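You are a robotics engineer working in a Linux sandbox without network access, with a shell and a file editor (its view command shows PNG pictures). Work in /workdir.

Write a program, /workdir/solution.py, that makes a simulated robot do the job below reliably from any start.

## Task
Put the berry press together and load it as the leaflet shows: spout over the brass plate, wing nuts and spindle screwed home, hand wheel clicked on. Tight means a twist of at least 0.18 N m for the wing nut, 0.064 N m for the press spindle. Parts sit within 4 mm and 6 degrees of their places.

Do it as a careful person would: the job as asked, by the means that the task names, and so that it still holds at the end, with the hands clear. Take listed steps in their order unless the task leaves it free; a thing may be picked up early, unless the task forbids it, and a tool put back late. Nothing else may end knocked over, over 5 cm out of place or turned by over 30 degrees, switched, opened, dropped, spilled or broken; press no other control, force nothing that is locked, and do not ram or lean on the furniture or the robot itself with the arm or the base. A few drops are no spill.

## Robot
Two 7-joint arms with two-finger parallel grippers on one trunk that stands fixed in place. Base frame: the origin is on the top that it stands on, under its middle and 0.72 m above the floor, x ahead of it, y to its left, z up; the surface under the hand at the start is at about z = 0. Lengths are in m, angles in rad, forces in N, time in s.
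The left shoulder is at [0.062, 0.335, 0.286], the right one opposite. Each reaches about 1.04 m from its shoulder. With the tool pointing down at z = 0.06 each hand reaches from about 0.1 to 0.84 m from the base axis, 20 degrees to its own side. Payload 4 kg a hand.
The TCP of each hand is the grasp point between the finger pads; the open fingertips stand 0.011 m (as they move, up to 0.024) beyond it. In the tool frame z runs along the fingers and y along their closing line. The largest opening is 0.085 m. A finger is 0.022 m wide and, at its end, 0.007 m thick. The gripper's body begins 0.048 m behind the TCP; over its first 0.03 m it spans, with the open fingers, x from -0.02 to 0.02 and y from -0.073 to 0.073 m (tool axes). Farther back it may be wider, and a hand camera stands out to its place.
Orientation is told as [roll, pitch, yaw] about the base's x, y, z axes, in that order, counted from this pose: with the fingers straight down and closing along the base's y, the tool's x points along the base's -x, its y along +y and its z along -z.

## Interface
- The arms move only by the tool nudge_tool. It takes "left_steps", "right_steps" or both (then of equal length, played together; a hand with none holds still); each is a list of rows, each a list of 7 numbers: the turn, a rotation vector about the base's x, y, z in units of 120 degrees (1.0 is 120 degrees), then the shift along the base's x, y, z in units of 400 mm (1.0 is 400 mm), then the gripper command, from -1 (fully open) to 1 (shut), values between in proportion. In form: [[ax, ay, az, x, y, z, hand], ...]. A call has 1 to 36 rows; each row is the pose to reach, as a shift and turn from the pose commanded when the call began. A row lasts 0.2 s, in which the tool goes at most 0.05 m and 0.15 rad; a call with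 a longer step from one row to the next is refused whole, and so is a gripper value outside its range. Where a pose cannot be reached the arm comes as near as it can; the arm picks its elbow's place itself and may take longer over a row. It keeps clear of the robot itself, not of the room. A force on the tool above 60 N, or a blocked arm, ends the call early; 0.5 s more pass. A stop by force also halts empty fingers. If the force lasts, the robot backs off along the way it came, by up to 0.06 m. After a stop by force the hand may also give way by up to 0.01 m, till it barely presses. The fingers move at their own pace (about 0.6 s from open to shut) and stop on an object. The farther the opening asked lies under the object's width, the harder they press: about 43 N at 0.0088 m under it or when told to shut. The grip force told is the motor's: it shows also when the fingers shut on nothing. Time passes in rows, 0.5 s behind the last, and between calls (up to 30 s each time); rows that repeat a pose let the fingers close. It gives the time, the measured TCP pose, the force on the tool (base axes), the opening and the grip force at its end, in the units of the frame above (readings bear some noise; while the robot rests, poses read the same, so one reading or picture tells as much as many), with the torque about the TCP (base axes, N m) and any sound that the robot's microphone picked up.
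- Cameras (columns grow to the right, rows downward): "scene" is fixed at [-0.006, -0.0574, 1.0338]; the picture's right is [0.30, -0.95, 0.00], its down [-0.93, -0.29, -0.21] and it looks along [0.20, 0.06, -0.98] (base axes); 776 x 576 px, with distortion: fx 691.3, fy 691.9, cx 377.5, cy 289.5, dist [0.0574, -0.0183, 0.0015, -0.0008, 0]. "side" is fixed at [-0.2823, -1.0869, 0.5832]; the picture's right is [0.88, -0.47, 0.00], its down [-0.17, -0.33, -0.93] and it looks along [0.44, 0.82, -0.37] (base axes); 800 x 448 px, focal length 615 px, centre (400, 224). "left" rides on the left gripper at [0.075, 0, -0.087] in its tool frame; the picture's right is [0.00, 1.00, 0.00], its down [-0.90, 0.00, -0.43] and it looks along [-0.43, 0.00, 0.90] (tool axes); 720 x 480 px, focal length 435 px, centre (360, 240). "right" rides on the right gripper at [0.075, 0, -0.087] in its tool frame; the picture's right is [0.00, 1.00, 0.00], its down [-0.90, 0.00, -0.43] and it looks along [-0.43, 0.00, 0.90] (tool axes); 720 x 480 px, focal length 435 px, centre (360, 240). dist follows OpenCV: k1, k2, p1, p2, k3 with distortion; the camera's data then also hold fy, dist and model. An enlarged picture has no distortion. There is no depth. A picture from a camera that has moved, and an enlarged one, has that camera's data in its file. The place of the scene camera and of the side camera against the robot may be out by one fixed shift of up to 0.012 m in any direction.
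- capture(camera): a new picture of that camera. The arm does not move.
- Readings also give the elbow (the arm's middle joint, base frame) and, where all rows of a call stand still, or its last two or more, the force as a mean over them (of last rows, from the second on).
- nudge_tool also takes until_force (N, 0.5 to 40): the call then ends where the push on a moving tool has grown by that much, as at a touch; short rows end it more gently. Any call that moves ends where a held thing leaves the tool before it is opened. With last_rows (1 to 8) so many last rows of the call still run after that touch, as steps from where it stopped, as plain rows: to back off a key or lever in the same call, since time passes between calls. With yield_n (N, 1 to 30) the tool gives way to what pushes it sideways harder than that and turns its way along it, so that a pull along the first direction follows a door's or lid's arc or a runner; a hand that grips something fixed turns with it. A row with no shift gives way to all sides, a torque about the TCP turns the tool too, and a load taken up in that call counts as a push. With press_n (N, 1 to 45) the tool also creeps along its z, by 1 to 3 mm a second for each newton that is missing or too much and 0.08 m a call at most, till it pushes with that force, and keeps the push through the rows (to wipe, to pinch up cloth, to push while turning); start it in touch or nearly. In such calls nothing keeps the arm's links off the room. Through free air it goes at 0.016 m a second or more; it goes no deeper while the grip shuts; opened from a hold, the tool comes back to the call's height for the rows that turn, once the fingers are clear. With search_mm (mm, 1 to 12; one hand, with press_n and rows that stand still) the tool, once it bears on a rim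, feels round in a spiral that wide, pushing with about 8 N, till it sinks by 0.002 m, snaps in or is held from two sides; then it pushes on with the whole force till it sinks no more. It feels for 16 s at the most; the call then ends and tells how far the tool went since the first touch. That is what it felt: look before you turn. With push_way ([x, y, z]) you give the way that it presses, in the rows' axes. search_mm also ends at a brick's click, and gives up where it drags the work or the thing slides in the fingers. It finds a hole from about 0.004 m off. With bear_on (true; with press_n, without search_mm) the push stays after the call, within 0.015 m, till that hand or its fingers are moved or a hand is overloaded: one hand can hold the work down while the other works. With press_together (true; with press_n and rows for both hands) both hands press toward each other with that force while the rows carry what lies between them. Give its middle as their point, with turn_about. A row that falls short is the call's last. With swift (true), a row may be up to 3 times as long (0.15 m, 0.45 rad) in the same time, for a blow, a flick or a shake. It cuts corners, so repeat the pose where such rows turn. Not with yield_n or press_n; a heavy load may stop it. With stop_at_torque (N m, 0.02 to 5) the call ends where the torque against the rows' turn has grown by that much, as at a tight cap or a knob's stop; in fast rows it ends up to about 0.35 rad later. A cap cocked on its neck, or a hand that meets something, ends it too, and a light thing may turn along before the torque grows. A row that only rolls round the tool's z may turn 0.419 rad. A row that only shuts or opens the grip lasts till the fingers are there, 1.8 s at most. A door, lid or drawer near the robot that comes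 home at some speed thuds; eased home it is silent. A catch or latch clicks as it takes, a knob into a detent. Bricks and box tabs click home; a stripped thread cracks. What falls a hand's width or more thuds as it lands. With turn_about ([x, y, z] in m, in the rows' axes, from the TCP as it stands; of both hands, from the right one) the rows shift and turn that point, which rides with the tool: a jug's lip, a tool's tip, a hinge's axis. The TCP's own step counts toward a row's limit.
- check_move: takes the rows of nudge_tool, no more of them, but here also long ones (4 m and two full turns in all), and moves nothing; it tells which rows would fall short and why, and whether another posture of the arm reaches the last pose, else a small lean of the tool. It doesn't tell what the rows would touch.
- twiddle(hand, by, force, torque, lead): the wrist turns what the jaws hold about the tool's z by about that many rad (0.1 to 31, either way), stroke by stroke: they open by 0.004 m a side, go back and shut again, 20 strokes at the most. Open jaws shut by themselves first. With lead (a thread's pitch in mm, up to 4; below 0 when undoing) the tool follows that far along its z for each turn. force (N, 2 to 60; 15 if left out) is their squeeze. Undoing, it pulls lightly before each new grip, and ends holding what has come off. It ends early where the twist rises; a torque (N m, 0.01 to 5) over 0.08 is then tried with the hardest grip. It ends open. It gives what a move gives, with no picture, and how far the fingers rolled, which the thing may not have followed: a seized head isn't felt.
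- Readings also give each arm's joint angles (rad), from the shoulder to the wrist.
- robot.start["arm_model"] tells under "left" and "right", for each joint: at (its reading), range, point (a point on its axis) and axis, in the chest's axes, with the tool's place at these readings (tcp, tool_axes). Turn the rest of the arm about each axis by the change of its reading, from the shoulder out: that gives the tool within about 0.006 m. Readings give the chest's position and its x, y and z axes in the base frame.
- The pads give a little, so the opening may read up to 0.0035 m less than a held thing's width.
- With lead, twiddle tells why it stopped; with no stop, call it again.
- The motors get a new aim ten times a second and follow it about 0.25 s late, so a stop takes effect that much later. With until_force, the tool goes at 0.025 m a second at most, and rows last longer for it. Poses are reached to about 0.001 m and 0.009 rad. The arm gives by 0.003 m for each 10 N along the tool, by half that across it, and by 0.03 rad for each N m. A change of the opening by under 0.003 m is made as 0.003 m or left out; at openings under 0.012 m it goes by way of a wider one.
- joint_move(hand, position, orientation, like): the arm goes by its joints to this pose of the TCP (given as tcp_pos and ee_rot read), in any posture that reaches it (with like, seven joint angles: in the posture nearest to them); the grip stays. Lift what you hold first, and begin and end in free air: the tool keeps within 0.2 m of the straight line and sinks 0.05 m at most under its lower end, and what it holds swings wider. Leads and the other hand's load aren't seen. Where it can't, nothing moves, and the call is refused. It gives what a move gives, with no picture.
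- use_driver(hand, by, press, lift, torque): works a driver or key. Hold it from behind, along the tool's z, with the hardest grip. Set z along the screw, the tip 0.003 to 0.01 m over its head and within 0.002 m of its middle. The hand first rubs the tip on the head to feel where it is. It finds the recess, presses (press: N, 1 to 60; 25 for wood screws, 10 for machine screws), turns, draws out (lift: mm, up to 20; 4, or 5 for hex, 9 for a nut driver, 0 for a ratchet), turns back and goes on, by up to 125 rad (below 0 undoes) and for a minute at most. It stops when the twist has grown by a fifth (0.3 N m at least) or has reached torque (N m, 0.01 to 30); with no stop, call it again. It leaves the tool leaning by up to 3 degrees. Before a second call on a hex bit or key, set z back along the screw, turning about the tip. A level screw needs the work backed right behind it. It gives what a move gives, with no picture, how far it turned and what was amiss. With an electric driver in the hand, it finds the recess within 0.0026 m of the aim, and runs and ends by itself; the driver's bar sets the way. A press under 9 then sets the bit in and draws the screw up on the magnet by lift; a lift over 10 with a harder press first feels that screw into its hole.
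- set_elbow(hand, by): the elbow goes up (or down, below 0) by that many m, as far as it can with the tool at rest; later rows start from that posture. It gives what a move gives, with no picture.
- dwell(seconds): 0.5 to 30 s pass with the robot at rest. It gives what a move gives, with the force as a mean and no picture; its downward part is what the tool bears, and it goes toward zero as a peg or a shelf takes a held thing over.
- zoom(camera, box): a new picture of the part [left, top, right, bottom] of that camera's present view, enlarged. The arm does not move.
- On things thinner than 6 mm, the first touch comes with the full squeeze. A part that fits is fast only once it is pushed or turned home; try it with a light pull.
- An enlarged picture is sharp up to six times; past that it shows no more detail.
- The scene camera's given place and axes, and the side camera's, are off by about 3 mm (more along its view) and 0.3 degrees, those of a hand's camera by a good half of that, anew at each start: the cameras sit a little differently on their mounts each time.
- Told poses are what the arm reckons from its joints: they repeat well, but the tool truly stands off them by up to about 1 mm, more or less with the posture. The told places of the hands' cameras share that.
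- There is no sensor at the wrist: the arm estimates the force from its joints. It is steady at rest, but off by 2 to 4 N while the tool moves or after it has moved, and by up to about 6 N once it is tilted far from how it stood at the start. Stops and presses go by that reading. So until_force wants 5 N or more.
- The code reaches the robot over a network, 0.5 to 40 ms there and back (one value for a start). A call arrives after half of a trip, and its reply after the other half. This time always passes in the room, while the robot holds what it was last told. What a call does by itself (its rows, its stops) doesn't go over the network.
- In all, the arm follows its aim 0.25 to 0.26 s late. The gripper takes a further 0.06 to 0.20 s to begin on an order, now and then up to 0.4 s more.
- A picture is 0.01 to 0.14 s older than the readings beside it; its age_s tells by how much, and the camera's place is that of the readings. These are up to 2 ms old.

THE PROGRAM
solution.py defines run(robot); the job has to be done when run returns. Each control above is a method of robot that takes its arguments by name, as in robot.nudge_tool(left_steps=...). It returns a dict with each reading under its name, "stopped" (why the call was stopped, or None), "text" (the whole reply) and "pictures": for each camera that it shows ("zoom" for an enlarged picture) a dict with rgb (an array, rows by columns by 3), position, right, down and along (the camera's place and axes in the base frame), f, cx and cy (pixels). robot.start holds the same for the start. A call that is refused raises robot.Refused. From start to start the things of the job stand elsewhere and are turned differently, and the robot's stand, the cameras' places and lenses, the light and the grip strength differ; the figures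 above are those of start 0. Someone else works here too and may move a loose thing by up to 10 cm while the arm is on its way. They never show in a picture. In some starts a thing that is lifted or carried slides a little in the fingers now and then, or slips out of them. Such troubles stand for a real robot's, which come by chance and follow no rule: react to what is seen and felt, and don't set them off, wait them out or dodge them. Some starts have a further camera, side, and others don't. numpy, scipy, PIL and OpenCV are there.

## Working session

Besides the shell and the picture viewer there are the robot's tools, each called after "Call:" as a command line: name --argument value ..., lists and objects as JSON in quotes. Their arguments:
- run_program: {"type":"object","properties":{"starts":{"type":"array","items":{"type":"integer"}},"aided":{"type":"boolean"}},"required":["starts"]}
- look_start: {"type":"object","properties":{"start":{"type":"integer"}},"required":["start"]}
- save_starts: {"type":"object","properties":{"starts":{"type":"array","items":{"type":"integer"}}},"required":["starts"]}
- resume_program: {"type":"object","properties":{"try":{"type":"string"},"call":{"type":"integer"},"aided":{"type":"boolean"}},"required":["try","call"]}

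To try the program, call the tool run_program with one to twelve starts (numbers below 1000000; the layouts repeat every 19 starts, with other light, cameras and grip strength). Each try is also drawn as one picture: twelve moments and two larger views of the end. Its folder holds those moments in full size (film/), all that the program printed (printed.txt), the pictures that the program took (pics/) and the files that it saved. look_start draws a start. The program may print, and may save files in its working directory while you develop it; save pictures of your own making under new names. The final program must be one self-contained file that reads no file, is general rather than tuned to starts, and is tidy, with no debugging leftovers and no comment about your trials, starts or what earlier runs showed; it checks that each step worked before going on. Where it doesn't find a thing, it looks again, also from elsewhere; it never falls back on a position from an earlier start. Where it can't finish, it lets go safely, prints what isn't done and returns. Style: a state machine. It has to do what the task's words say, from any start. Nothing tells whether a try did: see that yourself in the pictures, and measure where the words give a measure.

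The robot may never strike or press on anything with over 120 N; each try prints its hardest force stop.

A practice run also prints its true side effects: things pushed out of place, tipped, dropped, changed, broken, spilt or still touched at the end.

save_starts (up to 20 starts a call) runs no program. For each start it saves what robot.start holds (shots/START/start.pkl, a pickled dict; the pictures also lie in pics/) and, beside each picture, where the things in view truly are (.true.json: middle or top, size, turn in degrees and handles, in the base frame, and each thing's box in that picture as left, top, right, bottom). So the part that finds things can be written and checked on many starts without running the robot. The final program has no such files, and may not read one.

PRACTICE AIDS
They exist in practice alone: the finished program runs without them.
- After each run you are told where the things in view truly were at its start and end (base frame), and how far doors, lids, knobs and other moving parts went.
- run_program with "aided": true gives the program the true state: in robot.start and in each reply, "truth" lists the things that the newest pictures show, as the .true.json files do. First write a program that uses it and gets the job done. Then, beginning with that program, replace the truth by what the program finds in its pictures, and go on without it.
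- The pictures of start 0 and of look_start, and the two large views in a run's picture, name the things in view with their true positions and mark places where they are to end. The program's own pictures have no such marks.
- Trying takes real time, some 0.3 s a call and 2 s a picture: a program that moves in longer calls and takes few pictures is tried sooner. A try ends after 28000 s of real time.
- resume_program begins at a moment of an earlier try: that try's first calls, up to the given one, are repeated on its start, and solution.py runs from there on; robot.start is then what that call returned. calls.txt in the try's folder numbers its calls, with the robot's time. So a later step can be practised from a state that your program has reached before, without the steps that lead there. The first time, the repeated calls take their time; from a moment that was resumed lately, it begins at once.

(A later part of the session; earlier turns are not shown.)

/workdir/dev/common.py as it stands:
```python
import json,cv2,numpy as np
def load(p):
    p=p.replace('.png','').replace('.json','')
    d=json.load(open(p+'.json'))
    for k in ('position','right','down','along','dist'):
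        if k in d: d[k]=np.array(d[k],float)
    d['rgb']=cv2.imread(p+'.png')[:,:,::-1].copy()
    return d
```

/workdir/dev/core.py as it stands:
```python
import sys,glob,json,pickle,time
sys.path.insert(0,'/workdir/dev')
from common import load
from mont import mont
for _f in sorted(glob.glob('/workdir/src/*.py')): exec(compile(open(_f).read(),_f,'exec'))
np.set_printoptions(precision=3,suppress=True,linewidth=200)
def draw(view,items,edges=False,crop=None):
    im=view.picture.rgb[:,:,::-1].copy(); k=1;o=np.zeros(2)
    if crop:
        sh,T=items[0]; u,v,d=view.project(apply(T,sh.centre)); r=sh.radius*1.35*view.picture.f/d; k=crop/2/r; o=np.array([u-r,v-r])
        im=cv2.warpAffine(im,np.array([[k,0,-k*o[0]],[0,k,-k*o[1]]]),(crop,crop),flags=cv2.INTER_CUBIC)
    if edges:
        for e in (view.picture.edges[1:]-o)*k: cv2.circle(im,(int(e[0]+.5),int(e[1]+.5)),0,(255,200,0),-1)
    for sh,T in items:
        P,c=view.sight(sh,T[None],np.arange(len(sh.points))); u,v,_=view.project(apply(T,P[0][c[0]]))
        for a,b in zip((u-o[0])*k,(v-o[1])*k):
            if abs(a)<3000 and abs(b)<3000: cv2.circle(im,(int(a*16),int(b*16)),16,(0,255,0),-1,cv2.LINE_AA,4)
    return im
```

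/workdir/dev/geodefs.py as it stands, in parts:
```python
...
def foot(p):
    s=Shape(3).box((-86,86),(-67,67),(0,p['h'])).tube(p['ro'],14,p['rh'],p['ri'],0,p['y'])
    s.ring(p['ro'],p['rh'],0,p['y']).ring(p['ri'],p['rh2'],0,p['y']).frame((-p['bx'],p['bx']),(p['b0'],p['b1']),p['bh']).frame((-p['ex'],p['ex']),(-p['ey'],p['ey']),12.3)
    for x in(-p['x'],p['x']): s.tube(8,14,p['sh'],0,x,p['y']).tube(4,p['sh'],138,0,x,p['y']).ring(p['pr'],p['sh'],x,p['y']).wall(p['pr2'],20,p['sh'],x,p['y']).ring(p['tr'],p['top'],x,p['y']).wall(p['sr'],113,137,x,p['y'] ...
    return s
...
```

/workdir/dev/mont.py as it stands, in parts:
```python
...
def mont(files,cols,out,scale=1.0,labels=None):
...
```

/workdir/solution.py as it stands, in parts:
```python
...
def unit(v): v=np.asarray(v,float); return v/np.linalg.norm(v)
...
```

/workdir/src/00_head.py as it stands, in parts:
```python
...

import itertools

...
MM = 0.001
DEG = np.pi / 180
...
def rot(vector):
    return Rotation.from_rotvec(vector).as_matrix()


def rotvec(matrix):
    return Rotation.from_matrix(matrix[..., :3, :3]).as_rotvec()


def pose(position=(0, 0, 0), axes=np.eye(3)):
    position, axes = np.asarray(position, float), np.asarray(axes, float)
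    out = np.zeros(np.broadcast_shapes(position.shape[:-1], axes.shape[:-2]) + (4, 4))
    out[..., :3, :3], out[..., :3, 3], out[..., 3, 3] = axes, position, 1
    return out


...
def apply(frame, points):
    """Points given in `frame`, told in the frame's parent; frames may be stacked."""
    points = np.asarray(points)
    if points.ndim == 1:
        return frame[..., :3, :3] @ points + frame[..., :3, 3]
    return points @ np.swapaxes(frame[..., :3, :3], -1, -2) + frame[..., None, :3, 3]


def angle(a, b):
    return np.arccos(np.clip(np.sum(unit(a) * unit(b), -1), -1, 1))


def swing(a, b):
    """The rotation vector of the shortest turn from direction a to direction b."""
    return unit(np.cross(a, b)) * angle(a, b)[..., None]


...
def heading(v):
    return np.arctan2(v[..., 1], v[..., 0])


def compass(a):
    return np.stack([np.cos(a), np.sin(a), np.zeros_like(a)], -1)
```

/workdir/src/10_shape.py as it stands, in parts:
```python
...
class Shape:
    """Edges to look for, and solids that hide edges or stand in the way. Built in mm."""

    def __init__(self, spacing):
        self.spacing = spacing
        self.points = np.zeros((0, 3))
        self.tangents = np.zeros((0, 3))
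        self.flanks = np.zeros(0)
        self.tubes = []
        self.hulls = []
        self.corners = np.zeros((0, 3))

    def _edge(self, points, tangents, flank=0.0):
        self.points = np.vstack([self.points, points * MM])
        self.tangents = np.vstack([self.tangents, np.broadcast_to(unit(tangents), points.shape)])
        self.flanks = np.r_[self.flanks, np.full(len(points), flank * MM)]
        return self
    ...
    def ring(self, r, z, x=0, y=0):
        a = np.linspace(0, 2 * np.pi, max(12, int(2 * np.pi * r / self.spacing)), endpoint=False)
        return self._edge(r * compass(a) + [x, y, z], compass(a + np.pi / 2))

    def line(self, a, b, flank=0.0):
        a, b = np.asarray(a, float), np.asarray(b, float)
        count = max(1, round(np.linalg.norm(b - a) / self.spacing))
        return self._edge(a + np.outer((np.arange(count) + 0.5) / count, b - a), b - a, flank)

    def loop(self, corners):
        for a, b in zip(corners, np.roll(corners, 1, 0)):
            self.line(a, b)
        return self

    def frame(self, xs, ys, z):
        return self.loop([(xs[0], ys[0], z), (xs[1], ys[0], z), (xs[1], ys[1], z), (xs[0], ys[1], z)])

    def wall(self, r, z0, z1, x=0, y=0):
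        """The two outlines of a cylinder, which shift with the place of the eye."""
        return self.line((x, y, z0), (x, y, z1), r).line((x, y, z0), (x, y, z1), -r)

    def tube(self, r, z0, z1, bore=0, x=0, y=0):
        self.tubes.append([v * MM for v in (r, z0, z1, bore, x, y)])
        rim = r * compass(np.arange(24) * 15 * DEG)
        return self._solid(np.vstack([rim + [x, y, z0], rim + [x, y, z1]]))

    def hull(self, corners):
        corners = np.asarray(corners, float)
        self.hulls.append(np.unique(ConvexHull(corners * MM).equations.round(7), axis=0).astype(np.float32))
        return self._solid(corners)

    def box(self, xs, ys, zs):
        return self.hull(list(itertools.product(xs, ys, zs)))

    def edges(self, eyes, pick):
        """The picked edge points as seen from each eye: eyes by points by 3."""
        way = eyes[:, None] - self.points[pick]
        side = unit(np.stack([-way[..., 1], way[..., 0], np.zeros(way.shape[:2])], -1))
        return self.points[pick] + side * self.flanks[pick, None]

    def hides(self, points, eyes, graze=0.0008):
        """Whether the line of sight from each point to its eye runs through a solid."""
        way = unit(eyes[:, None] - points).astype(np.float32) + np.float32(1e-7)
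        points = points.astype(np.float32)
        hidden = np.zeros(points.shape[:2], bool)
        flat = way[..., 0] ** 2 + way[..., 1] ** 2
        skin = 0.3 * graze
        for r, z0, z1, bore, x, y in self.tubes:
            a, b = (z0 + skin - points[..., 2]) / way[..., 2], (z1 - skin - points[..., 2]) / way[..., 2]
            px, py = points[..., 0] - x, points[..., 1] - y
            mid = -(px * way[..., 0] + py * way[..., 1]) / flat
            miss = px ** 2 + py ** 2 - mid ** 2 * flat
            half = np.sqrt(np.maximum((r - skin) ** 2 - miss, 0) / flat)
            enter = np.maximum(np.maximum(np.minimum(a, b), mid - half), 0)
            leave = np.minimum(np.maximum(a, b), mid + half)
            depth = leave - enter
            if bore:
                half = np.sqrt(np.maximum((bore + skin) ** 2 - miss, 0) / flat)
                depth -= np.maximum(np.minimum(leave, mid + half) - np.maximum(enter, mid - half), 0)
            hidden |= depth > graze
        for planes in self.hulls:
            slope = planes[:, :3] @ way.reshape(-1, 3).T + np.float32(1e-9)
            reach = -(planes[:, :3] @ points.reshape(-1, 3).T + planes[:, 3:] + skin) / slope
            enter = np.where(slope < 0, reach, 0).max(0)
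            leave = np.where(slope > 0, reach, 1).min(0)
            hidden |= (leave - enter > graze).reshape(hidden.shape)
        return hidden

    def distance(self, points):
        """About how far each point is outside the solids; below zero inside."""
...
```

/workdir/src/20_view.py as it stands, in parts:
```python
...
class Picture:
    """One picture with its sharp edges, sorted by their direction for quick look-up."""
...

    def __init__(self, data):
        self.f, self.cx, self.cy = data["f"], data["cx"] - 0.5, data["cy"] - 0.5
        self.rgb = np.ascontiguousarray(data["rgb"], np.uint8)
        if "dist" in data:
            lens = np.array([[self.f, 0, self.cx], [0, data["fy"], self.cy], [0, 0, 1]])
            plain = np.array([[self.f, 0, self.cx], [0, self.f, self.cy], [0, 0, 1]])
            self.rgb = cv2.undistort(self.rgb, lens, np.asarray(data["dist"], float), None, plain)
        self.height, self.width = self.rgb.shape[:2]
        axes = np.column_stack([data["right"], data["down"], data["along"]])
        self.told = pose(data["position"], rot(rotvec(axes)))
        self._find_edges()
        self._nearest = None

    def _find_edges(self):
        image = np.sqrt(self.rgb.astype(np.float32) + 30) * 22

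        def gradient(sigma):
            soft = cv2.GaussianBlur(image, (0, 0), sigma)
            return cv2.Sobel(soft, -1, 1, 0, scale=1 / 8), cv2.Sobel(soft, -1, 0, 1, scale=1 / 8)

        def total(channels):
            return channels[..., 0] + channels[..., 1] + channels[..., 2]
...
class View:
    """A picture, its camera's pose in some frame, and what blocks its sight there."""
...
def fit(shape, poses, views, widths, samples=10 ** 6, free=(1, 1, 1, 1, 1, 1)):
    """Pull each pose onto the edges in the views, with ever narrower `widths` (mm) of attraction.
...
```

```bash
cd /workdir
cat > src/12_parts.py <<'E'
POST = 69            # mm from the middle of the press to each post
FLIP = rot(X * np.pi)


def foot_shape():
    """The origin is under the middle of the ring; the brass plate lies toward -y."""
    s = Shape(3).box((-86, 86), (-74, 60), (0, 12.6)).tube(55.8, 12, 19.6, bore=52)
    s.ring(55.8, 19.5).ring(52, 19.8).frame((-32.4, 32.4), (-70, -57.6), 13.3)
    s.frame((-85.8, 85.8), (-73.5, 59.4), 12.3)
    for x in (-POST, POST):
        s.tube(7.5, 12, 112.2, x=x).wall(7.55, 20, 112, x=x).ring(7.55, 112.2, x=x)
        s.tube(4, 112, 138.3, x=x).wall(4.05, 114, 137, x=x).ring(3.1, 139.1, x=x)
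    return s


def pan_shape():
    """The spout points toward -y."""
    s = Shape(2).tube(50.8, 0, 23.9, bore=47.5).tube(50.8, 0, 3.5).box((-8.6, 8.6), (-76, -50), (9, 11))
    s.ring(50.8, 23.9).ring(47.5, 23.8).ring(50.9, 1).wall(50.9, 2, 23)
    s.spacing = 1
    for side in (-1, 1):
        s.box((6.4 * side, 8.6 * side), (-76, -50), (9, 21.2))
        for x, z in ((8.6, 21.2), (6.4, 21.2), (8.6, 9)):
            s.line((x * side, -52, z), (x * side, -76, z))
    return s.line((-8, -76.2, 10.3), (8, -76.2, 10.3))


def strainer_shape():
    s = Shape(2).tube(46, 0, 4).tube(28.7, 3, 12.6).tube(27.2, 12, 14)
    return s.ring(46, 4).ring(46, 0).ring(28.7, 4).ring(28.7, 12.6).ring(27.2, 14)


def cage_shape():
    s = Shape(2).tube(36, 0, 60, bore=30.5).wall(36.4, 1, 59)
    for z in (0, 60):
        s.ring(35.8, z).ring(30.5, z)
    for z in (7, 15, 45, 53):
        s.ring(36.6, z)
    return s


def pouch_shape():
    s = Shape(1.5, rounded=True).tube(26.6, 5, 31).tube(24.6, 1.4, 34.6).tube(21, 0, 36).wall(26.8, 6, 30)
    for r, z in ((26.6, 5), (24.6, 1.4), (21, 0)):
        s.ring(r, z).ring(r, 36 - z)
    return s


def plate_shape():
    s = Shape(1.5).tube(29, 0, 10).tube(7, 9, 22.4).tube(5.6, 22, 24).ring(29, 10).ring(29, 0).wall(29, 0, 10)
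    s.spacing = 0.8
    return s.ring(7, 22.4).ring(5.6, 24).wall(7, 11, 22)


def block_shape():
    s = Shape(1).tube(17, 0, 16, bore=8).tube(17, 15, 21.1).tube(16, 21, 22).wall(17, 0, 21)
    return s.ring(9, 22.3).ring(16, 22.1).ring(17, 21.1).ring(17, 15.6).ring(17, 0).ring(8, 0)


def yoke_shape():
    s = Shape(2.5).box((-84, 84), (-14, 14), (0, 11.8)).tube(12.6, 11, 17.4, bore=6.6)
    s.frame((-84, 84), (-14, 14), 11.8).frame((-84, 84), (-14, 14), 0)
    s.spacing = 1
    for z in (0, 11.8):
        s.ring(5, z, x=POST).ring(5, z, x=-POST)
    return s.ring(12.6, 17.4).ring(6.6, 17.3).ring(7.4, 18).ring(6.6, 0)


def nut_shape():
    """The wings stand along x."""
    s = Shape(0.8).tube(8, 0, 9.6, bore=4.3).wall(8, 1, 9).ring(8, 9.5).ring(8, 0.5)
    s.ring(4.3, 9.5).ring(5, 10.1).ring(4.3, 0.4)
    wing = [(8.2, 2.2), (11.7, 3.3), (17.8, 9.9), (17.9, 17.6), (13.4, 19), (6.9, 10.9)]
    for side in (-1, 1):
        s.hull([(side * x, y, z) for x, z in wing for y in (-1.85, 1.85)])
        for y, ((x0, z0), (x1, z1)) in itertools.product((-1.85, 1.85), zip(wing, wing[1:])):
            s.line((side * x0, y, z0), (side * x1, y, z1))
        for x, z in wing[2:5]:
            s.line((side * x, -1.6, z), (side * x, 1.6, z))
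    return s


def spindle_shape():
    s = Shape(0.8).tube(5.7, 1, 43).tube(13.9, 42.5, 55.3).tube(4.8, 55, 67.5)
    s.wall(5.7, 2, 38).wall(14, 43, 55).wall(4.8, 57, 66)
    return s.ring(4.1, -0.3).ring(14, 43).ring(13.9, 55.1).ring(3.5, 68)


def wheel_shape():
    s = Shape(1.5).tube(29, 2.5, 10.5, bore=22.9).tube(27, 0.5, 12.5, bore=22.9).tube(11, 0, 15.5)
    s.ring(29, 10.5).ring(29, 2.5).wall(29, 3, 10).ring(11, 15.5).ring(5.5, 0)
    return s.ring(27, 12.5).ring(22.9, 12.5).ring(27, 0.5).ring(22.9, 0.5)


def board_shape():
    return Shape(5).box((-140, 140), (-120, 120), (0, 10)).frame((-140, 140), (-120, 120), 10)


def socket_shape():
    """The wooden socket on one of the boards."""
    s = Shape(1.5).tube(14, 0, 27.8, bore=7).wall(14, 1, 27)
    return s.ring(14, 27.6).ring(7, 27.7).ring(14, 0)


def leaflet_shape():
    """A sheet that leans back on its stand, facing -x."""
    sheet = [(-96, -210, 2), (-96, 210, 2), (65, 210, 265), (65, -210, 265)]
    return Shape(8).hull(sheet + [(97, -210, 0), (97, 210, 0)]).loop(sheet)


def finger_reach(gap):
    """How far the fingertips stand beyond the TCP at an opening, both in mm."""
    return np.sqrt(57.5 ** 2 - (gap / 2 - 5.5) ** 2) - 33


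def pad_shape(gap):
    """The edges of the two finger pads that the hand's own camera sees."""
    s, tip, inner = Shape(0.5), finger_reach(gap) + 0.8, gap * 0.504
    for side in (-1, 1):
        face, seam, back = side * inner, side * (inner + 1.5), side * (inner + 6.65)
        s.box((-10, 10), (face, back), (tip - 35, tip - 3))
        for x, y in ((11, seam), (11, back), (-11, face)):
            s.line((x, y, tip - 5), (x, y, tip - 36))
        s.line((10.3, face, tip - 2.4), (10.3, back, tip - 2.4)).line((11, seam, tip - 37.5), (11, back, tip - 37.5))
        s.line((6, face, tip), (-6, face, tip))
    return s


@functools.lru_cache(None)
def finger_shape(gap):
    """Both fingers with their links, in the tool's axes, at an opening in whole mm."""
    s, tip, y = Shape(3), finger_reach(gap), gap / 2
    heel = (61 + 0.1 * gap, -68 - 0.3 * gap)
    outlines = [
        (11, [(y, tip), (y + 7, tip), (y + 7, tip - 38), (y, tip - 38)]),
        (8, [(y + 7, tip - 6), (y + 13, tip - 6), (y + 13, tip - 38), (y + 7, tip - 38)]),
        (19.5, [(y, tip - 38), (y + 14, tip - 36), (6, -80), (20, -80)]),
        (13.5, [(y + 13, tip - 36), (y + 28, tip - 43), (y + 32, tip - 50), heel, (heel[0], heel[1] + 9), (30, -88)]),
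    ]
    for side, (half, outline) in itertools.product((-1, 1), outlines):
        s.hull([(x, side * a, b) for a, b in outline for x in (-half, half)])
    return s


def palm_shape():
    """The rest of the hand with its cameras, and the wrist, in the tool's axes."""
    s = Shape(9).hull([(x, side * y, z) for x in (-18, 18) for side in (-1, 1)
                       for y, z in ((20, -48), (43, -80), (38, -105))])
    s.tube(39, -250, -104).tube(46, -355, -250).box((-55, -30), (-18, 18), (-121, -83))
    return s.box((36, 100), (-18, 18), (-125, -83)).box((33, 81), (-46, 46), (-168, -138))


PALM = palm_shape()


E
python3 - <<'E'
import re
p='/workdir/src/10_shape.py';s=open(p).read()
s=s.replace('''Built in mm."""

    def __init__(self, spacing):
        self.spacing = spacing
''','''Built in mm.

    A rounded shape shows its edges only where they make its outline.
    """

    def __init__(self, spacing, rounded=False):
        self.spacing, self.rounded = spacing, rounded
''')
s=s.replace('''        self.hulls = []
''','''        self.hulls = []
        self.facets = []
''')
s=s.replace('''        self.hulls.append(np.unique(ConvexHull(corners * MM).equations.round(7), axis=0).astype(np.float32))
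''','''        hull = ConvexHull(corners * MM)
        self.hulls.append(np.unique(hull.equations.round(6) + 0.0, axis=0).astype(np.float32))
        self.facets.extend(hull.points[hull.simplices])
''')
s=s.replace('''        skin = 0.3 * graze
''','''        skin, begin = 0.3 * graze, -1 if self.rounded else 0
''').replace("mid - half), 0)\n            leave","mid - half), begin)\n            leave").replace("np.where(slope < 0, reach, 0)","np.where(slope < 0, reach, begin)")
s=s.replace('''    def edges(self''','''    @functools.cached_property
    def surface(self):
        """Points spread over the solids."""
        step, found = max(self.spacing, 3) * MM, []
        for r, z0, z1, bore, x, y in self.tubes:
            circles = [(r, z) for z in np.linspace(z0, z1, int((z1 - z0) / step) + 2)]
            circles += itertools.product(np.arange(bore, r, step), (z0, z1))
            found += [a * compass(np.linspace(0, 2 * np.pi, int(2 * np.pi * a / step) + 2)) + [x, y, z]
                      for a, z in circles]
        for facet in self.facets:
            n = int(np.linalg.norm(facet - np.roll(facet, 1, 0), axis=1).max() / step) + 1
            found.append(np.array([(i, j, n - i - j) for i in range(n + 1) for j in range(n + 1 - i)]) @ facet / n)
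        found = np.vstack([self.corners] + found)
        return found[np.unique(np.round(found / step), axis=0, return_index=True)[1]]

    def edges(self''')
open(p,'w').write(s)
p='/workdir/src/00_head.py';s=open(p).read()
s=s.replace('import itertools','import functools\nimport itertools')
open(p,'w').write(s)
E
cat > dev/t.py <<'E'
from core import *
ims=[]
mast=Shape(8)
for x in(-100,-50,0,50,100): mast.line((x,0,0),(x,0,600))
for z in range(0,700,100): mast.line((-200,0,z),(100,0,z))
mast.box((0,1),(0,1),(0,1))
for s in (0,3,7,10):
    d=load(f'shots/{s}/pics/000_side');p=Picture(d);v=View(p,p.told);print(d['position'])
    t=[t for t in json.load(open(f'shots/{s}/pics/000_scene.true.json'))['things'] if 'leaf' in t['name']][0]
    ims.append(draw(v,[(mast,np.eye(4)),(leaflet_shape(),pose([*t['centre'][:2],0],rot(Z*(t['yaw']+90)*DEG)))]))
mont(ims,2,'view/a.png')
from bundle import *
def lf(p): return Shape(6).loop([(p['a'],-p['w'],p['b']),(p['a'],p['w'],p['b']),(p['c'],p['w'],p['d']),(p['c'],-p['w'],p['d'])]).box((0,1),(0,1),(0,1))
objs=[]
for s in range(12):
    t=[t for t in json.load(open(f'shots/{s}/pics/000_scene.true.json'))['things'] if 'leaf' in t['name']][0]
    ps=[Picture(load(f'shots/{s}/pics/000_{c}')) for c in('scene','side','left')]
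    objs.append(dict(m='l',held=True,T=pose([*t['centre'][:2],0],rot(Z*(t['yaw']+90)*DEG)),obs=[(p,p.told,0) for p in ps]))
best=max((sum(fit(lf(dict(a=-96,b=b,c=c,d=265,w=210)),o['T'][None],[View(*x[:2]) for x in o['obs']],[4],free=[0]*6)[1][0] for o in objs),b,c) for b in(2,12,22) for c in range(0,100,6));print(best)
E
python3 dev/t.py
```

```text
[-0.282 -1.087  0.583]
[0.723 0.687 0.506]
[ 0.09  -0.726  0.518]
[0.09  0.891 0.412]
(np.float64(6.432347011206545), 12, 54)
```

View /workdir/view/a.png

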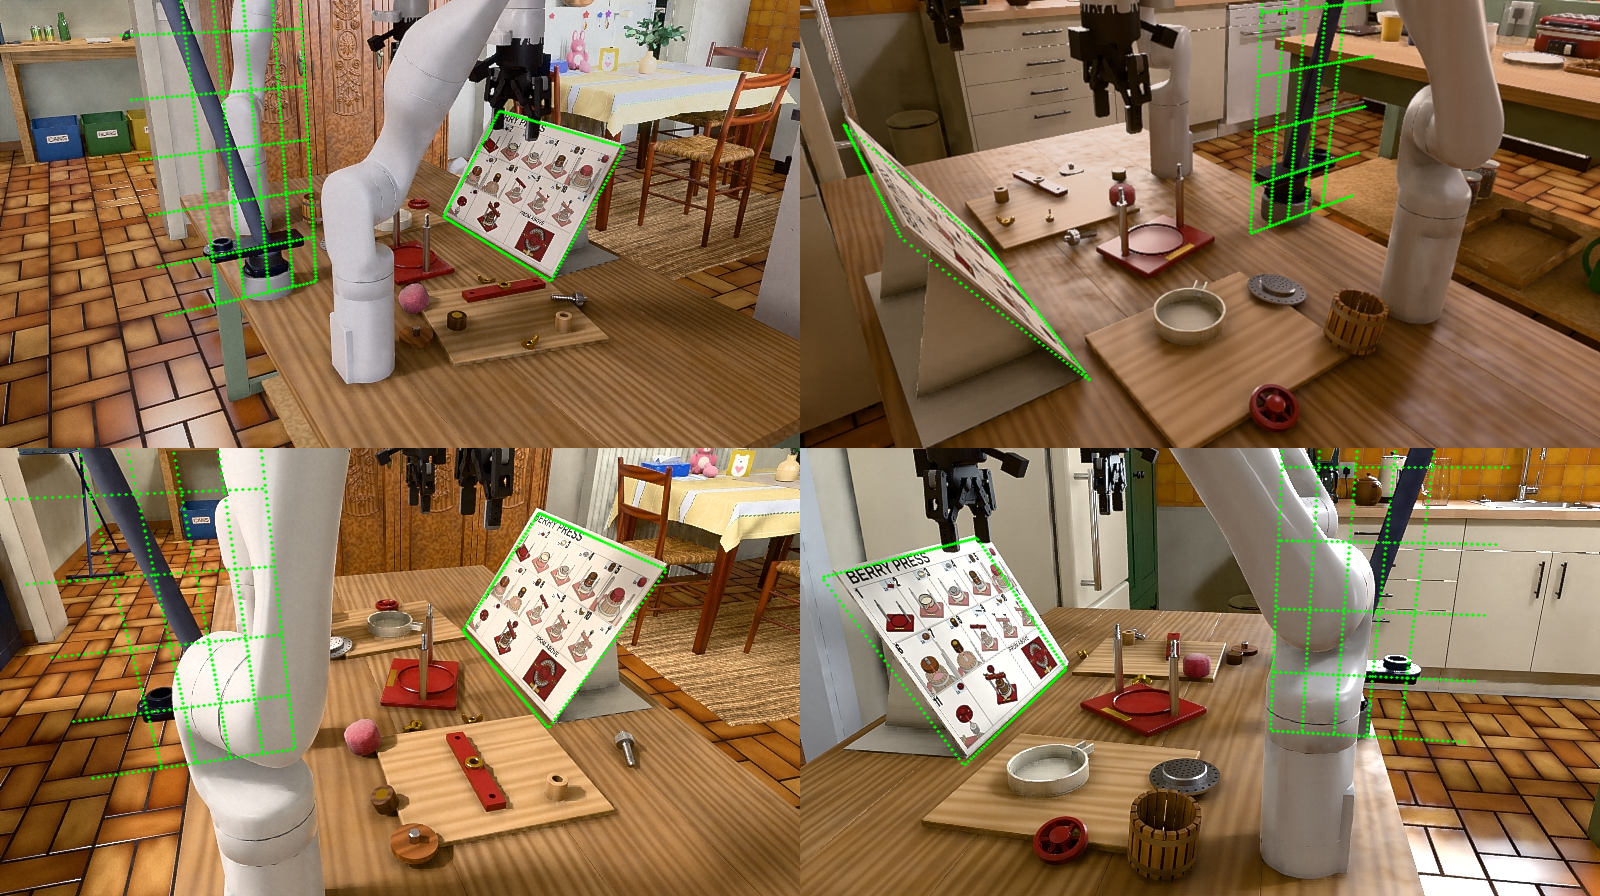

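```bash
cd /workdir; python3 - <<'E'
p='/workdir/src/12_parts.py';s=open(p).read()
s=s.replace("[(-96, -210, 2), (-96, 210, 2), (65, 210, 265), (65, -210, 265)]","[(-96, -210, 7), (-96, 210, 7), (53, 210, 264), (53, -210, 264)]")
s=s.replace("hull(sheet + [(97, -210, 0), (97, 210, 0)])","hull(sheet + list(itertools.product((-96, 97), (-210, 210), (0,))))")
s=s.replace('''def finger_reach''','''def mast_shape():
    """The robot's own mast, between the arms."""
    s = Shape(10).tube(60, 0, 90).box((-120, 90), (-35, 35), (80, 125))
    return s.hull([(x + dx, y, z) for x, z in ((0, 100), (-150, 800)) for dx in (-30, 30) for y in (-30, 30)])


def finger_reach''')
s=s.replace('''PALM = palm_shape()
''','''PALM = palm_shape()
MAST = mast_shape()
COLUMN = Shape(10).tube(52, 0, 160).tube(72, 150, 335)
UPPER_ARM = Shape(25).tube(60, 0, 465)
FOREARM = Shape(25).tube(52, 0, 315)
''')
open(p,'w').write(s)
p='/workdir/src/20_view.py';s=open(p).read()
a=s.index('    def __init__(self, data):');b=s.index('    def _find_edges')
s=s[:a]+'''    def __init__(self, data):
        self.f, self.cx, self.cy = data["f"], data["cx"] - 0.5, data["cy"] - 0.5
        self.rgb = np.ascontiguousarray(data["rgb"], np.uint8)
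        self.height, self.width = self.rgb.shape[:2]
        self._find_edges()
        self._nearest = None

    def shrunk(self, by):
        """A smaller copy, in which threads and knurls melt into plain outlines."""
        rows, cols = self.height // by, self.width // by
        rgb = cv2.resize(self.rgb[:rows * by, :cols * by], (cols, rows), interpolation=cv2.INTER_AREA)
        return Picture({"rgb": rgb, "f": self.f / by, "cx": (self.cx + 0.5) / by, "cy": (self.cy + 0.5) / by})

'''+s[b:]
open(p,'w').write(s)
E
cat > src/30_arm.py <<'E'
# ----------------------------------------------------------------------------
# The arms
# ----------------------------------------------------------------------------

DOWN = np.diag([-1.0, 1.0, -1.0])
CAMERA_MOUNT = pose((0.075, 0, -0.087), rot(-25.46 * DEG * Y) @ rot(90 * DEG * Z))
CAMERA_F, CAMERA_WIDTH, CAMERA_HEIGHT = 435, 720, 480
WIDE_OPEN = 85       # mm


class Setback(Exception):
    """A step did not work; the state machine decides how to go on."""


def tool_axes(yaw, lean=0.0, lean_to=None):
    """Fingers down with the camera on the side `yaw`, then the wrist leant toward `lean_to`."""
    lean_to = yaw if lean_to is None else lean_to
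    return rot(lean * compass(lean_to + np.pi / 2)) @ rot((yaw + np.pi) * Z) @ DOWN


def between(start, goal, shares, extra_roll=0.0):
    """Poses on the way from start to goal: a straight line, a swing of the fingers and a roll about them."""
    shares = np.asarray(shares, float)[:, None]
    tilt = swing(start[:3, 2], goal[:3, 2])
    roll = rotvec((rot(tilt) @ start[:3, :3]).T @ goal[:3, :3])[2] + extra_roll
    axes = rot(shares * tilt) @ start[:3, :3] @ rot(shares * roll * Z)
    return pose(start[:3, 3] + shares * (goal[:3, 3] - start[:3, 3]), axes)


def stepped(poses, shift=0.04, swivel=0.13):
    """The way through the poses, without the first, cut into steps no longer than given."""
    steps = []
    for a, b in zip(poses[:-1], poses[1:]):
        count = int(max(np.linalg.norm(b[:3, 3] - a[:3, 3]) / shift, np.linalg.norm(rotvec(inv(a) @ b)) / swivel)) + 1
        steps.extend(between(a, b, np.arange(1, count + 1) / count))
    return np.array(steps)


class Chain:
    """The joints of one arm, to foresee its postures."""

    def __init__(self, model, chest):
        self.at, self.limits = np.array(model["at"]), np.array(model["range"])
        self.points, self.axes = apply(chest, model["point"]), unit(model["axis"]) @ chest[:3, :3].T
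        self.tool = chest @ pose(model["tcp"], rot(rotvec(np.array(model["tool_axes"]).T)))
        self.spins = np.cross(np.eye(3), self.axes[:, None])
        self.shoulder = self.points[1]
        corners = np.vstack([self.points[[1, 3, 5]], self.tool[:3, 3]])
        self.upper, self.fore, self.hand = np.linalg.norm(np.diff(corners, axis=0), axis=1)

    def forward(self, joints):
        change = (joints - self.at)[:, None, None]
        turns = np.eye(3) + np.sin(change) * self.spins + (1 - np.cos(change)) * self.spins @ self.spins
        links = pose(self.points - (turns @ self.points[..., None])[..., 0], turns)
        links = np.array(list(itertools.accumulate(links, np.matmul)))
        points = (links[:, :3, :3] @ self.points[..., None])[..., 0] + links[:, :3, 3]
        return links[-1] @ self.tool, points, (links[:, :3, :3] @ self.axes[..., None])[..., 0]

    def follow(self, joints, tools):
        """The last joint angles, and elbow and wrist along the way, as the tool runs through the poses.

        None where a joint would come to its end.
        """
        bends = []
        room = np.minimum(0.04, np.minimum(joints - self.limits[:, 0], self.limits[:, 1] - joints) - 0.02)
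        for goal in tools:
            for _ in range(8):
                tool, points, axes = self.forward(joints)
                error = np.r_[goal[:3, 3] - tool[:3, 3], np.cross(tool[:3, :3].T, goal[:3, :3].T).sum(0) / 2]
                if np.abs(error).max() < 0.004:
                    break
                jacobian = np.vstack([np.cross(axes, tool[:3, 3] - points).T, axes.T])
                joints = joints + jacobian.T @ np.linalg.solve(jacobian @ jacobian.T + 2e-4 * np.eye(6), error)
            else:
                return None
            if np.any(joints < self.limits[:, 0] + room) or np.any(joints > self.limits[:, 1] - room):
                return None
            bends.append(points[[3, 5]])
        return joints, np.array(bends)

    def strain(self, tools):
        """How awkward each tool pose is with the elbow up: near 0 for easy, 1 near a joint's end, else infinite."""
        reach = tools[..., :3, 3] - self.hand * tools[..., :3, 2] - self.shoulder
        span, out = np.linalg.norm(reach, axis=-1), unit(reach)
        bend = np.arccos(np.clip((span ** 2 - self.upper ** 2 - self.fore ** 2) / (2 * self.upper * self.fore), -1, 1))
        rise = np.arctan2(self.fore * np.sin(bend), self.upper + self.fore * np.cos(bend))[..., None]
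        hinge = unit(np.cross(Z, out))
        forearm = unit(reach - self.upper * (np.cos(rise) * out + np.sin(rise) * np.cross(out, hinge)))
        fingers = tools[..., :3, 2]
        middle = unit(forearm + fingers)
        hinge = hinge - 2 * middle * np.sum(middle * hinge, -1, keepdims=True)
        roll, wrist = angle(hinge, -tools[..., :3, 1]), angle(forearm, fingers)
        room = np.minimum.reduce([2.5 - bend, 0.4 * (bend - 0.4), 2.0 - wrist, 0.4 * (2.9 - roll), out[..., 0] + 0.2])
        return np.where(room > 0, np.exp(-np.maximum(room, 0) / 0.12) + 0.06 * roll, np.inf)


class Link:
    """The line to the robot, with the newest readings."""

    def __init__(self, robot):
        self.robot, self.readings = robot, robot.start

    def call(self, control, **arguments):
        try:
            reply = getattr(self.robot, control)(**arguments)
        except self.robot.Refused as refusal:
            raise Setback(f"{control} was refused: {refusal}") from refusal
        if "left_tcp_pos" in reply:
            self.readings = reply
        return reply


class Arm:
    """One arm with its hand and camera."""

    def __init__(self, link, name, scene):
        start = link.robot.start
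        self.link, self.name, self.scene = link, name, scene
        self.side = 1 if name == "left" else -1
        self.chain = Chain(start["arm_model"][name], pose(start["chest position"], np.array(start["chest axes"]).T))
        self.rest = pose((0.43, 0.47 * self.side, 0.38), tool_axes(0.35 * self.side))
        self.mount = CAMERA_MOUNT
        self.asked_gap = WIDE_OPEN
        self.held = None          # the part in the fingers
        self.in_hand = None       # its pose in the tool's axes

    # Readings

    def reading(self, what):
        return np.array(self.link.readings[f"{self.name}_{what}"], float)

    @property
    def tool(self):
        return pose(self.reading("tcp_pos"), Rotation.from_euler("xyz", self.reading("ee_rot")).as_matrix() @ DOWN)

    @property
    def gap(self):
        return float(self.reading("finger_gap")) / MM

    def hand_solids(self):
        solids = [(finger_shape(round(self.gap)), self.tool), (PALM, self.tool)]
        return solids + [(self.held.shape, self.tool @ self.in_hand)] if self.held else solids

    def arm_solids(self):
        shoulder, elbow, wrist = self.chain.forward(self.reading("joint angles"))[1][[1, 3, 5]]
        return [(UPPER_ARM, pose(shoulder, rot(swing(Z, elbow - shoulder)))),
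                (FOREARM, pose(elbow, rot(swing(Z, wrist - elbow))))]

    # Plain moves

    def _rows(self, start, tools):
        turns = rotvec(tools[:, :3, :3] @ start[:3, :3].T) / (120 * DEG)
        grip = np.full(len(tools), np.clip(1 - 2 * self.asked_gap / WIDE_OPEN, -1, 1))
        return {f"{self.name}_steps": np.column_stack([turns, (tools[:, :3, 3] - start[:3, 3]) / 0.4, grip]).tolist()}

    def run(self, tools, **options):
        """Play the poses as rows. Gives why the arm was stopped, or None."""
        start = self.tool
        for chunk in np.array_split(np.asarray(tools), (len(tools) + 35) // 36):
            while len(chunk):
                far = np.flatnonzero(np.linalg.norm(rotvec(inv(start) @ chunk), axis=1) > 2.9)
                now, chunk = np.split(chunk, [far[0] if len(far) else len(chunk)])
                stopped = self.link.call("nudge_tool", **self._rows(start, now), **options)["stopped"]
                if stopped:
                    return stopped
                start = now[-1]
        return None

    def line(self, *goals, speed=0.1, **options):
        """Go straight through the goals, at `speed` m/s."""
        return self.run(stepped([self.tool, *goals], speed * 0.2, min(0.13, 0.03 + speed)), **options)

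    def settle(self, goal):
        """Go to a pose close by and correct what error remains."""
        for _ in range(3):
            error = inv(goal) @ self.tool
            if np.linalg.norm(error[:3, 3]) < 0.3 * MM and np.linalg.norm(rotvec(error)) < 0.006:
                return
            self.line(goal, goal, speed=0.05)

    def grip(self, gap):
        self.asked_gap = gap
        self.run([self.tool])

    def release(self, gap):
        """Open the fingers; what they held is taken to be where it was let go."""
        if self.held:
            self.held.pose = self.tool @ self.in_hand
        self.held = self.in_hand = None
        self.grip(gap)

    # Planned moves

    def body_points(self, gap=None, loaded=True):
        """Points on the hand, and on what it holds, in the tool's axes."""
        points = [finger_shape(round(self.gap if gap is None else gap)).surface, PALM.surface]
        if self.held and loaded:
            points.append(apply(self.in_hand, self.held.shape.surface))
        return np.vstack(points)

    def _clear_way(self, tools, bends):
        """Whether hand and forearm keep well clear, or near the ends as clear as they are there."""
        room = self.scene.room(self, tools, self.body_points()[::3])
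        travelled = np.r_[0, np.cumsum(np.linalg.norm(np.diff(tools[:, :3, 3], axis=0), axis=1))]
        need = np.minimum(room[0] + 0.1 * travelled, room[-1] + 0.1 * (travelled[-1] - travelled)) - 0.004
        forearm = bends[:, :1] + np.linspace(0.3, 1, 8)[:, None] * (bends[:, 1:] - bends[:, :1])
        return (np.all(room >= np.minimum(need, 0.02))
                and self.scene.room(self, pose()[None], forearm.reshape(-1, 3), far=0.07)[0] > 0.06)

    def reaches(self, tools):
        """Whether the robot finds every pose of this way in reach."""
        some = np.unique(np.linspace(0, len(tools) - 1, 36).round().astype(int))
        return "fall short" not in self.link.call("check_move", **self._rows(self.tool, tools[some]))["text"]

    def route(self, goal, then=()):
        """A clear way to the goal from which the arm can go on straight through `then`, or None."""
        start, joints = self.tool, self.reading("joint angles")
        roll = rotvec((rot(swing(start[:3, 2], goal[:3, 2])) @ start[:3, :3]).T @ goal[:3, :3])[2]
        heights = [0] + [z for z in (0.14, 0.2, 0.26, 0.34, 0.42) if z > min(start[2, 3], goal[2, 3]) + 0.02]
        ways = []
        for extra, height in itertools.product((0, -np.copysign(2 * np.pi, roll)), heights):
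            ends = [pose(Z * max(0, height - end[2, 3])) @ end for end in (start, goal)]
            count = int(max(abs(roll + extra) / 0.3, np.linalg.norm(goal[:3, 3] - start[:3, 3]) / 0.15)) + 2
            middle = list(between(*ends, np.linspace(0, 1, count), extra))
            way = stepped([start] + middle + [goal] if height else middle)
            posture = self.chain.follow(joints, way)
            onward = stepped([goal, *then]) if len(then) else way[:0]
            if posture and self.chain.follow(posture[0], onward):
                ways.append((len(way) + 15 * np.abs(posture[0][[4, 6]]).sum(), way, onward, posture[1]))
        for _, way, onward, bends in sorted(ways, key=lambda entry: entry[0]):
            if self._clear_way(np.concatenate([[start], stepped([start, *way], 0.02)]), bends):
                if self.reaches(np.concatenate([way, onward])):
                    return way
        return None

    def travel(self, way):
        stopped = self.run(np.concatenate([way, way[-1:]]))
        if stopped or np.linalg.norm(self.tool[:3, 3] - way[-1][:3, 3]) > 0.008:
            raise Setback(f"the {self.name} arm did not arrive ({stopped})")

    def go(self, goal, then=()):
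        """Travel to the goal if there is a way; tells whether there was."""
        way = self.route(goal, then)
        if way is not None:
            self.travel(way)
        return way is not None

    def rise(self, height):
        """Straight up, as far toward `height` as the arm gets."""
        way = stepped([self.tool, pose(Z * max(0, height - self.tool[2, 3])) @ self.tool], 0.03)
        while len(way) and not self.chain.follow(self.reading("joint angles"), way):
            way = way[:-1]
        if len(way):
            self.run(way)

    def park(self):
        """Go to the resting pose, out of the other arm's way, with the elbow up and the wrist unwound."""
        def away():
            return np.abs(self.tool - self.rest).max() > 0.02

        if away() and not self.go(self.rest):
            self.rise(self.rest[2, 3])
        easy = np.array([-0.35, 0.1, 0, 1.55, 0, 1.5, 0])
        if away() or np.abs(self.reading("joint angles") - easy).max() > 0.7:
            self.link.call("joint_move", hand=self.name, position=self.rest[:3, 3].tolist(), like=easy.tolist(),
                           orientation=Rotation.from_matrix(self.rest[:3, :3] @ DOWN).as_euler("xyz").tolist())

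    # The camera

    def look(self, at=None, radius=None):
        """A view from the hand's camera, enlarged about the point `at` if one is given."""
        camera = self.tool @ self.mount
        if at is None:
            data = self.link.call("capture", camera=self.name)["pictures"][self.name]
        else:
            x, y, depth = apply(inv(camera), at)
            depth = max(depth, 0.03)
            half = np.clip(CAMERA_F * radius / depth, 40, CAMERA_HEIGHT / 2) * np.array([1.5, 1])
            size = np.array([CAMERA_WIDTH, CAMERA_HEIGHT])
            middle = np.clip(size / 2 + CAMERA_F * np.array([x, y]) / depth, half, size - half)
            box = np.r_[middle - half, middle + half].round().astype(int).tolist()
            data = self.link.call("zoom", camera=self.name, box=box)["pictures"]["zoom"]
        return View(Picture(data), camera, self.hand_solids()[:1])

    def calibrate(self):
        """Find how the camera sits on the hand from where it sees the finger pads."""
        views = [self.look(apply(self.tool, (0, side * 0.046, -0.008)), 0.022) for side in (-1, 1)]
        views = [View(view.picture, CAMERA_MOUNT) for view in views]
        pads = pad_shape(self.gap)
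        starts = pose(list(itertools.product((-3 * MM, 0, 3 * MM), repeat=3)))
        found, scores = fit(pads, starts, views, (3, 2, 1.5, 1, 1, 0.5, 0.5, 0.3), 200, free=(0, 0, 0, 1, 1, 1))
        found, scores = fit(pads, found[[scores.argmax()]], views, (0.5, 0.5, 0.3, 0.3) + (0.15,) * 8)
        good = scores[0] > 0.6 and np.linalg.norm(rotvec(found[0])) < 1.5 * DEG
        if good:
            self.mount = inv(found[0]) @ CAMERA_MOUNT
        return good


class Thing:
    """Something on the table, and where it was last seen."""

    def __init__(self, name, shape):
        self.name, self.shape, self.pose = name, shape, None

    @property
    def centre(self):
        return apply(self.pose, self.shape.centre)


class Scene:
    """Everything that a hand has to keep clear of."""

    def __init__(self, link, things):
        self.things = things
        self.arms = {name: Arm(link, name, self) for name in HANDS}

    def solids(self, without=()):
        """The things that lie where they were last seen, as shapes with poses."""
        without = [*without, *(arm.held for arm in self.arms.values())]
        return [(t.shape, t.pose) for t in self.things if t.pose is not None and t not in without]

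    def room(self, arm, tools, points, without=(), far=0.03, other_arm=True):
        """For each tool pose, how far the points (in the tool's axes) stay from everything, up to `far`."""
        solids = self.solids(without) + [(MAST, pose())]
        solids += [(COLUMN, pose(a.chain.shoulder * [1, 1, 0])) for a in self.arms.values()]
        if other_arm:
            other = self.arms[OTHER[arm.name]]
            solids += other.hand_solids() + other.arm_solids()
        world = apply(tools, points)
        return np.minimum(clearance(world, solids, far), world[..., 2].min(1))


def clearance(points, solids, far=0.03):
    """For each set of points, how far it stays from the solids, up to `far`."""
    room = np.full(len(points), far)
    low, high = points.min(1) - far, points.max(1) + far
    for shape, at in solids:
        corners = apply(at, shape.corners)
        sets = np.flatnonzero(np.all((low < corners.max(0)) & (high > corners.min(0)), axis=1))
        local = apply(inv(at), points[sets])
        near = np.all((local > shape.corners.min(0) - far) & (local < shape.corners.max(0) + far), axis=2)
        if near.any():
            np.minimum.at(room, sets[np.nonzero(near)[0]], shape.distance(local[near]))
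    return room


E
cat > dev/debug.py <<'E'

# ---- development only ----
import pickle,time,os
np.set_printoptions(precision=4,suppress=True,linewidth=200)
LOG=[];VIEWS=[];TAG=['']
_call=Link.call
def _logged(self,control,**a):
    try: r=_call(self,control,**a)
    except Setback as e: LOG.append((control,a,{'refused':str(e)}));print('REFUSED',e);raise
    LOG.append((control,a,{k:v for k,v in r.items() if k!='pictures'}))
    if control in('nudge_tool','twiddle','joint_move','dwell','check_move'):
        extra=[l for l in r['text'].split('\n') if not l.startswith(('left_','right_','left joints','right joints','chest','time','every row'))]
        if extra: print('  #',len(LOG),control,extra)
    return r
Link.call=_logged
_look=Arm.look
def _looked(self,*a,**k):
    v=_look(self,*a,**k);v.picture.n=len(VIEWS);VIEWS.append(dict(tag=TAG[0],arm=self.name,camera=v.camera,tool=self.tool,gap=self.gap,call=len(LOG),at=a,in_hand=self.in_hand,things={t.name:t.pose for t in self.scene.things}));return v
Arm.look=_looked
def dump(robot): pickle.dump(({a:b for a,b in robot.start.items() if a!='pictures'},LOG,VIEWS),open('log.pkl','wb'))
def fmt(T): return f"{(T[:3,3]/MM).round(1)} tilt {angle(T[:3,2],Z)/DEG:.1f} yaw {heading(T[:3,0])/DEG:.1f}"
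E
cat src/*.py dev/debug.py - > solution.py <<'E'
def run(robot):
  try:
    t0=time.time();link=Link(robot);foot=Thing('foot',foot_shape());leaf=Thing('leaflet',leaflet_shape());scene=Scene(link,[foot,leaf])
    T=robot.start['truth']
    for t in T:
        if t['name']=='press foot': foot.pose=pose([*t['centre'][:2],0],rot(Z*t['yaw']*DEG))@pose(Y*.007)
        if 'leaflet' in t['name']: leaf.pose=pose([*t['centre'][:2],0],rot(Z*(t['yaw']+90)*DEG))
    for arm in scene.arms.values(): arm.rise(.38);arm.park();print(arm.reading('joint angles'))
    for arm in scene.arms.values():
        TAG[0]='cal';print(arm.calibrate(),fmt(inv(CAMERA_MOUNT)@arm.mount));TAG[0]='survey'
        for x,y,lean in((.5,.44,10),(.38,.26,22),(.5,.08,10)):
            goal=pose((x,y*arm.side,.52),tool_axes(0,-lean*DEG))@pose(-CAMERA_MOUNT[:3,3])
            print(arm.go(goal));arm.look()
        for t in T:
            c=np.array(t['centre']);rad=np.linalg.norm(sorted(t['size'])[::2])/2+.008
            if 'berry press' in t['name'] or (c[1]>.1)!=(arm.side>0) and t['name']!='press foot':continue
            TAG[0]=t['name'];d=max(.2,rad*3)
            C=np.array([pose(c,tool_axes(y*DEG,l*DEG))@pose(-CAMERA_MOUNT[:3,3]-d*rot(-15*DEG*Y)@Z) for l in(0,15,30) for y in range(0,360,20)])
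            A,B=C@pose(Y*d*.35),C@pose(-Y*d*.35)
            cost=arm.chain.strain(A)+arm.chain.strain(B)+angle(C[:,:3,2],-Z)+.2*np.linalg.norm(rotvec(inv(arm.tool)@C),axis=1)
            for i in np.argsort(cost)[:10]:
                if scene.room(arm,np.array([A[i],C[i],B[i]]),arm.body_points()).min()>.015 and arm.go(A[i],[B[i]]):
                    arm.look(c,rad);arm.line(B[i],B[i],speed=.2);arm.look(c,rad);print(t['name'],i,arm.reading('joint angles'));break
            else: print('NO VIEW',t['name'])
        arm.park()
  finally: dump(robot);print('real',time.time()-t0,'cpu',time.process_time(),os.cpu_count())
E
```

```text
(no output)
```

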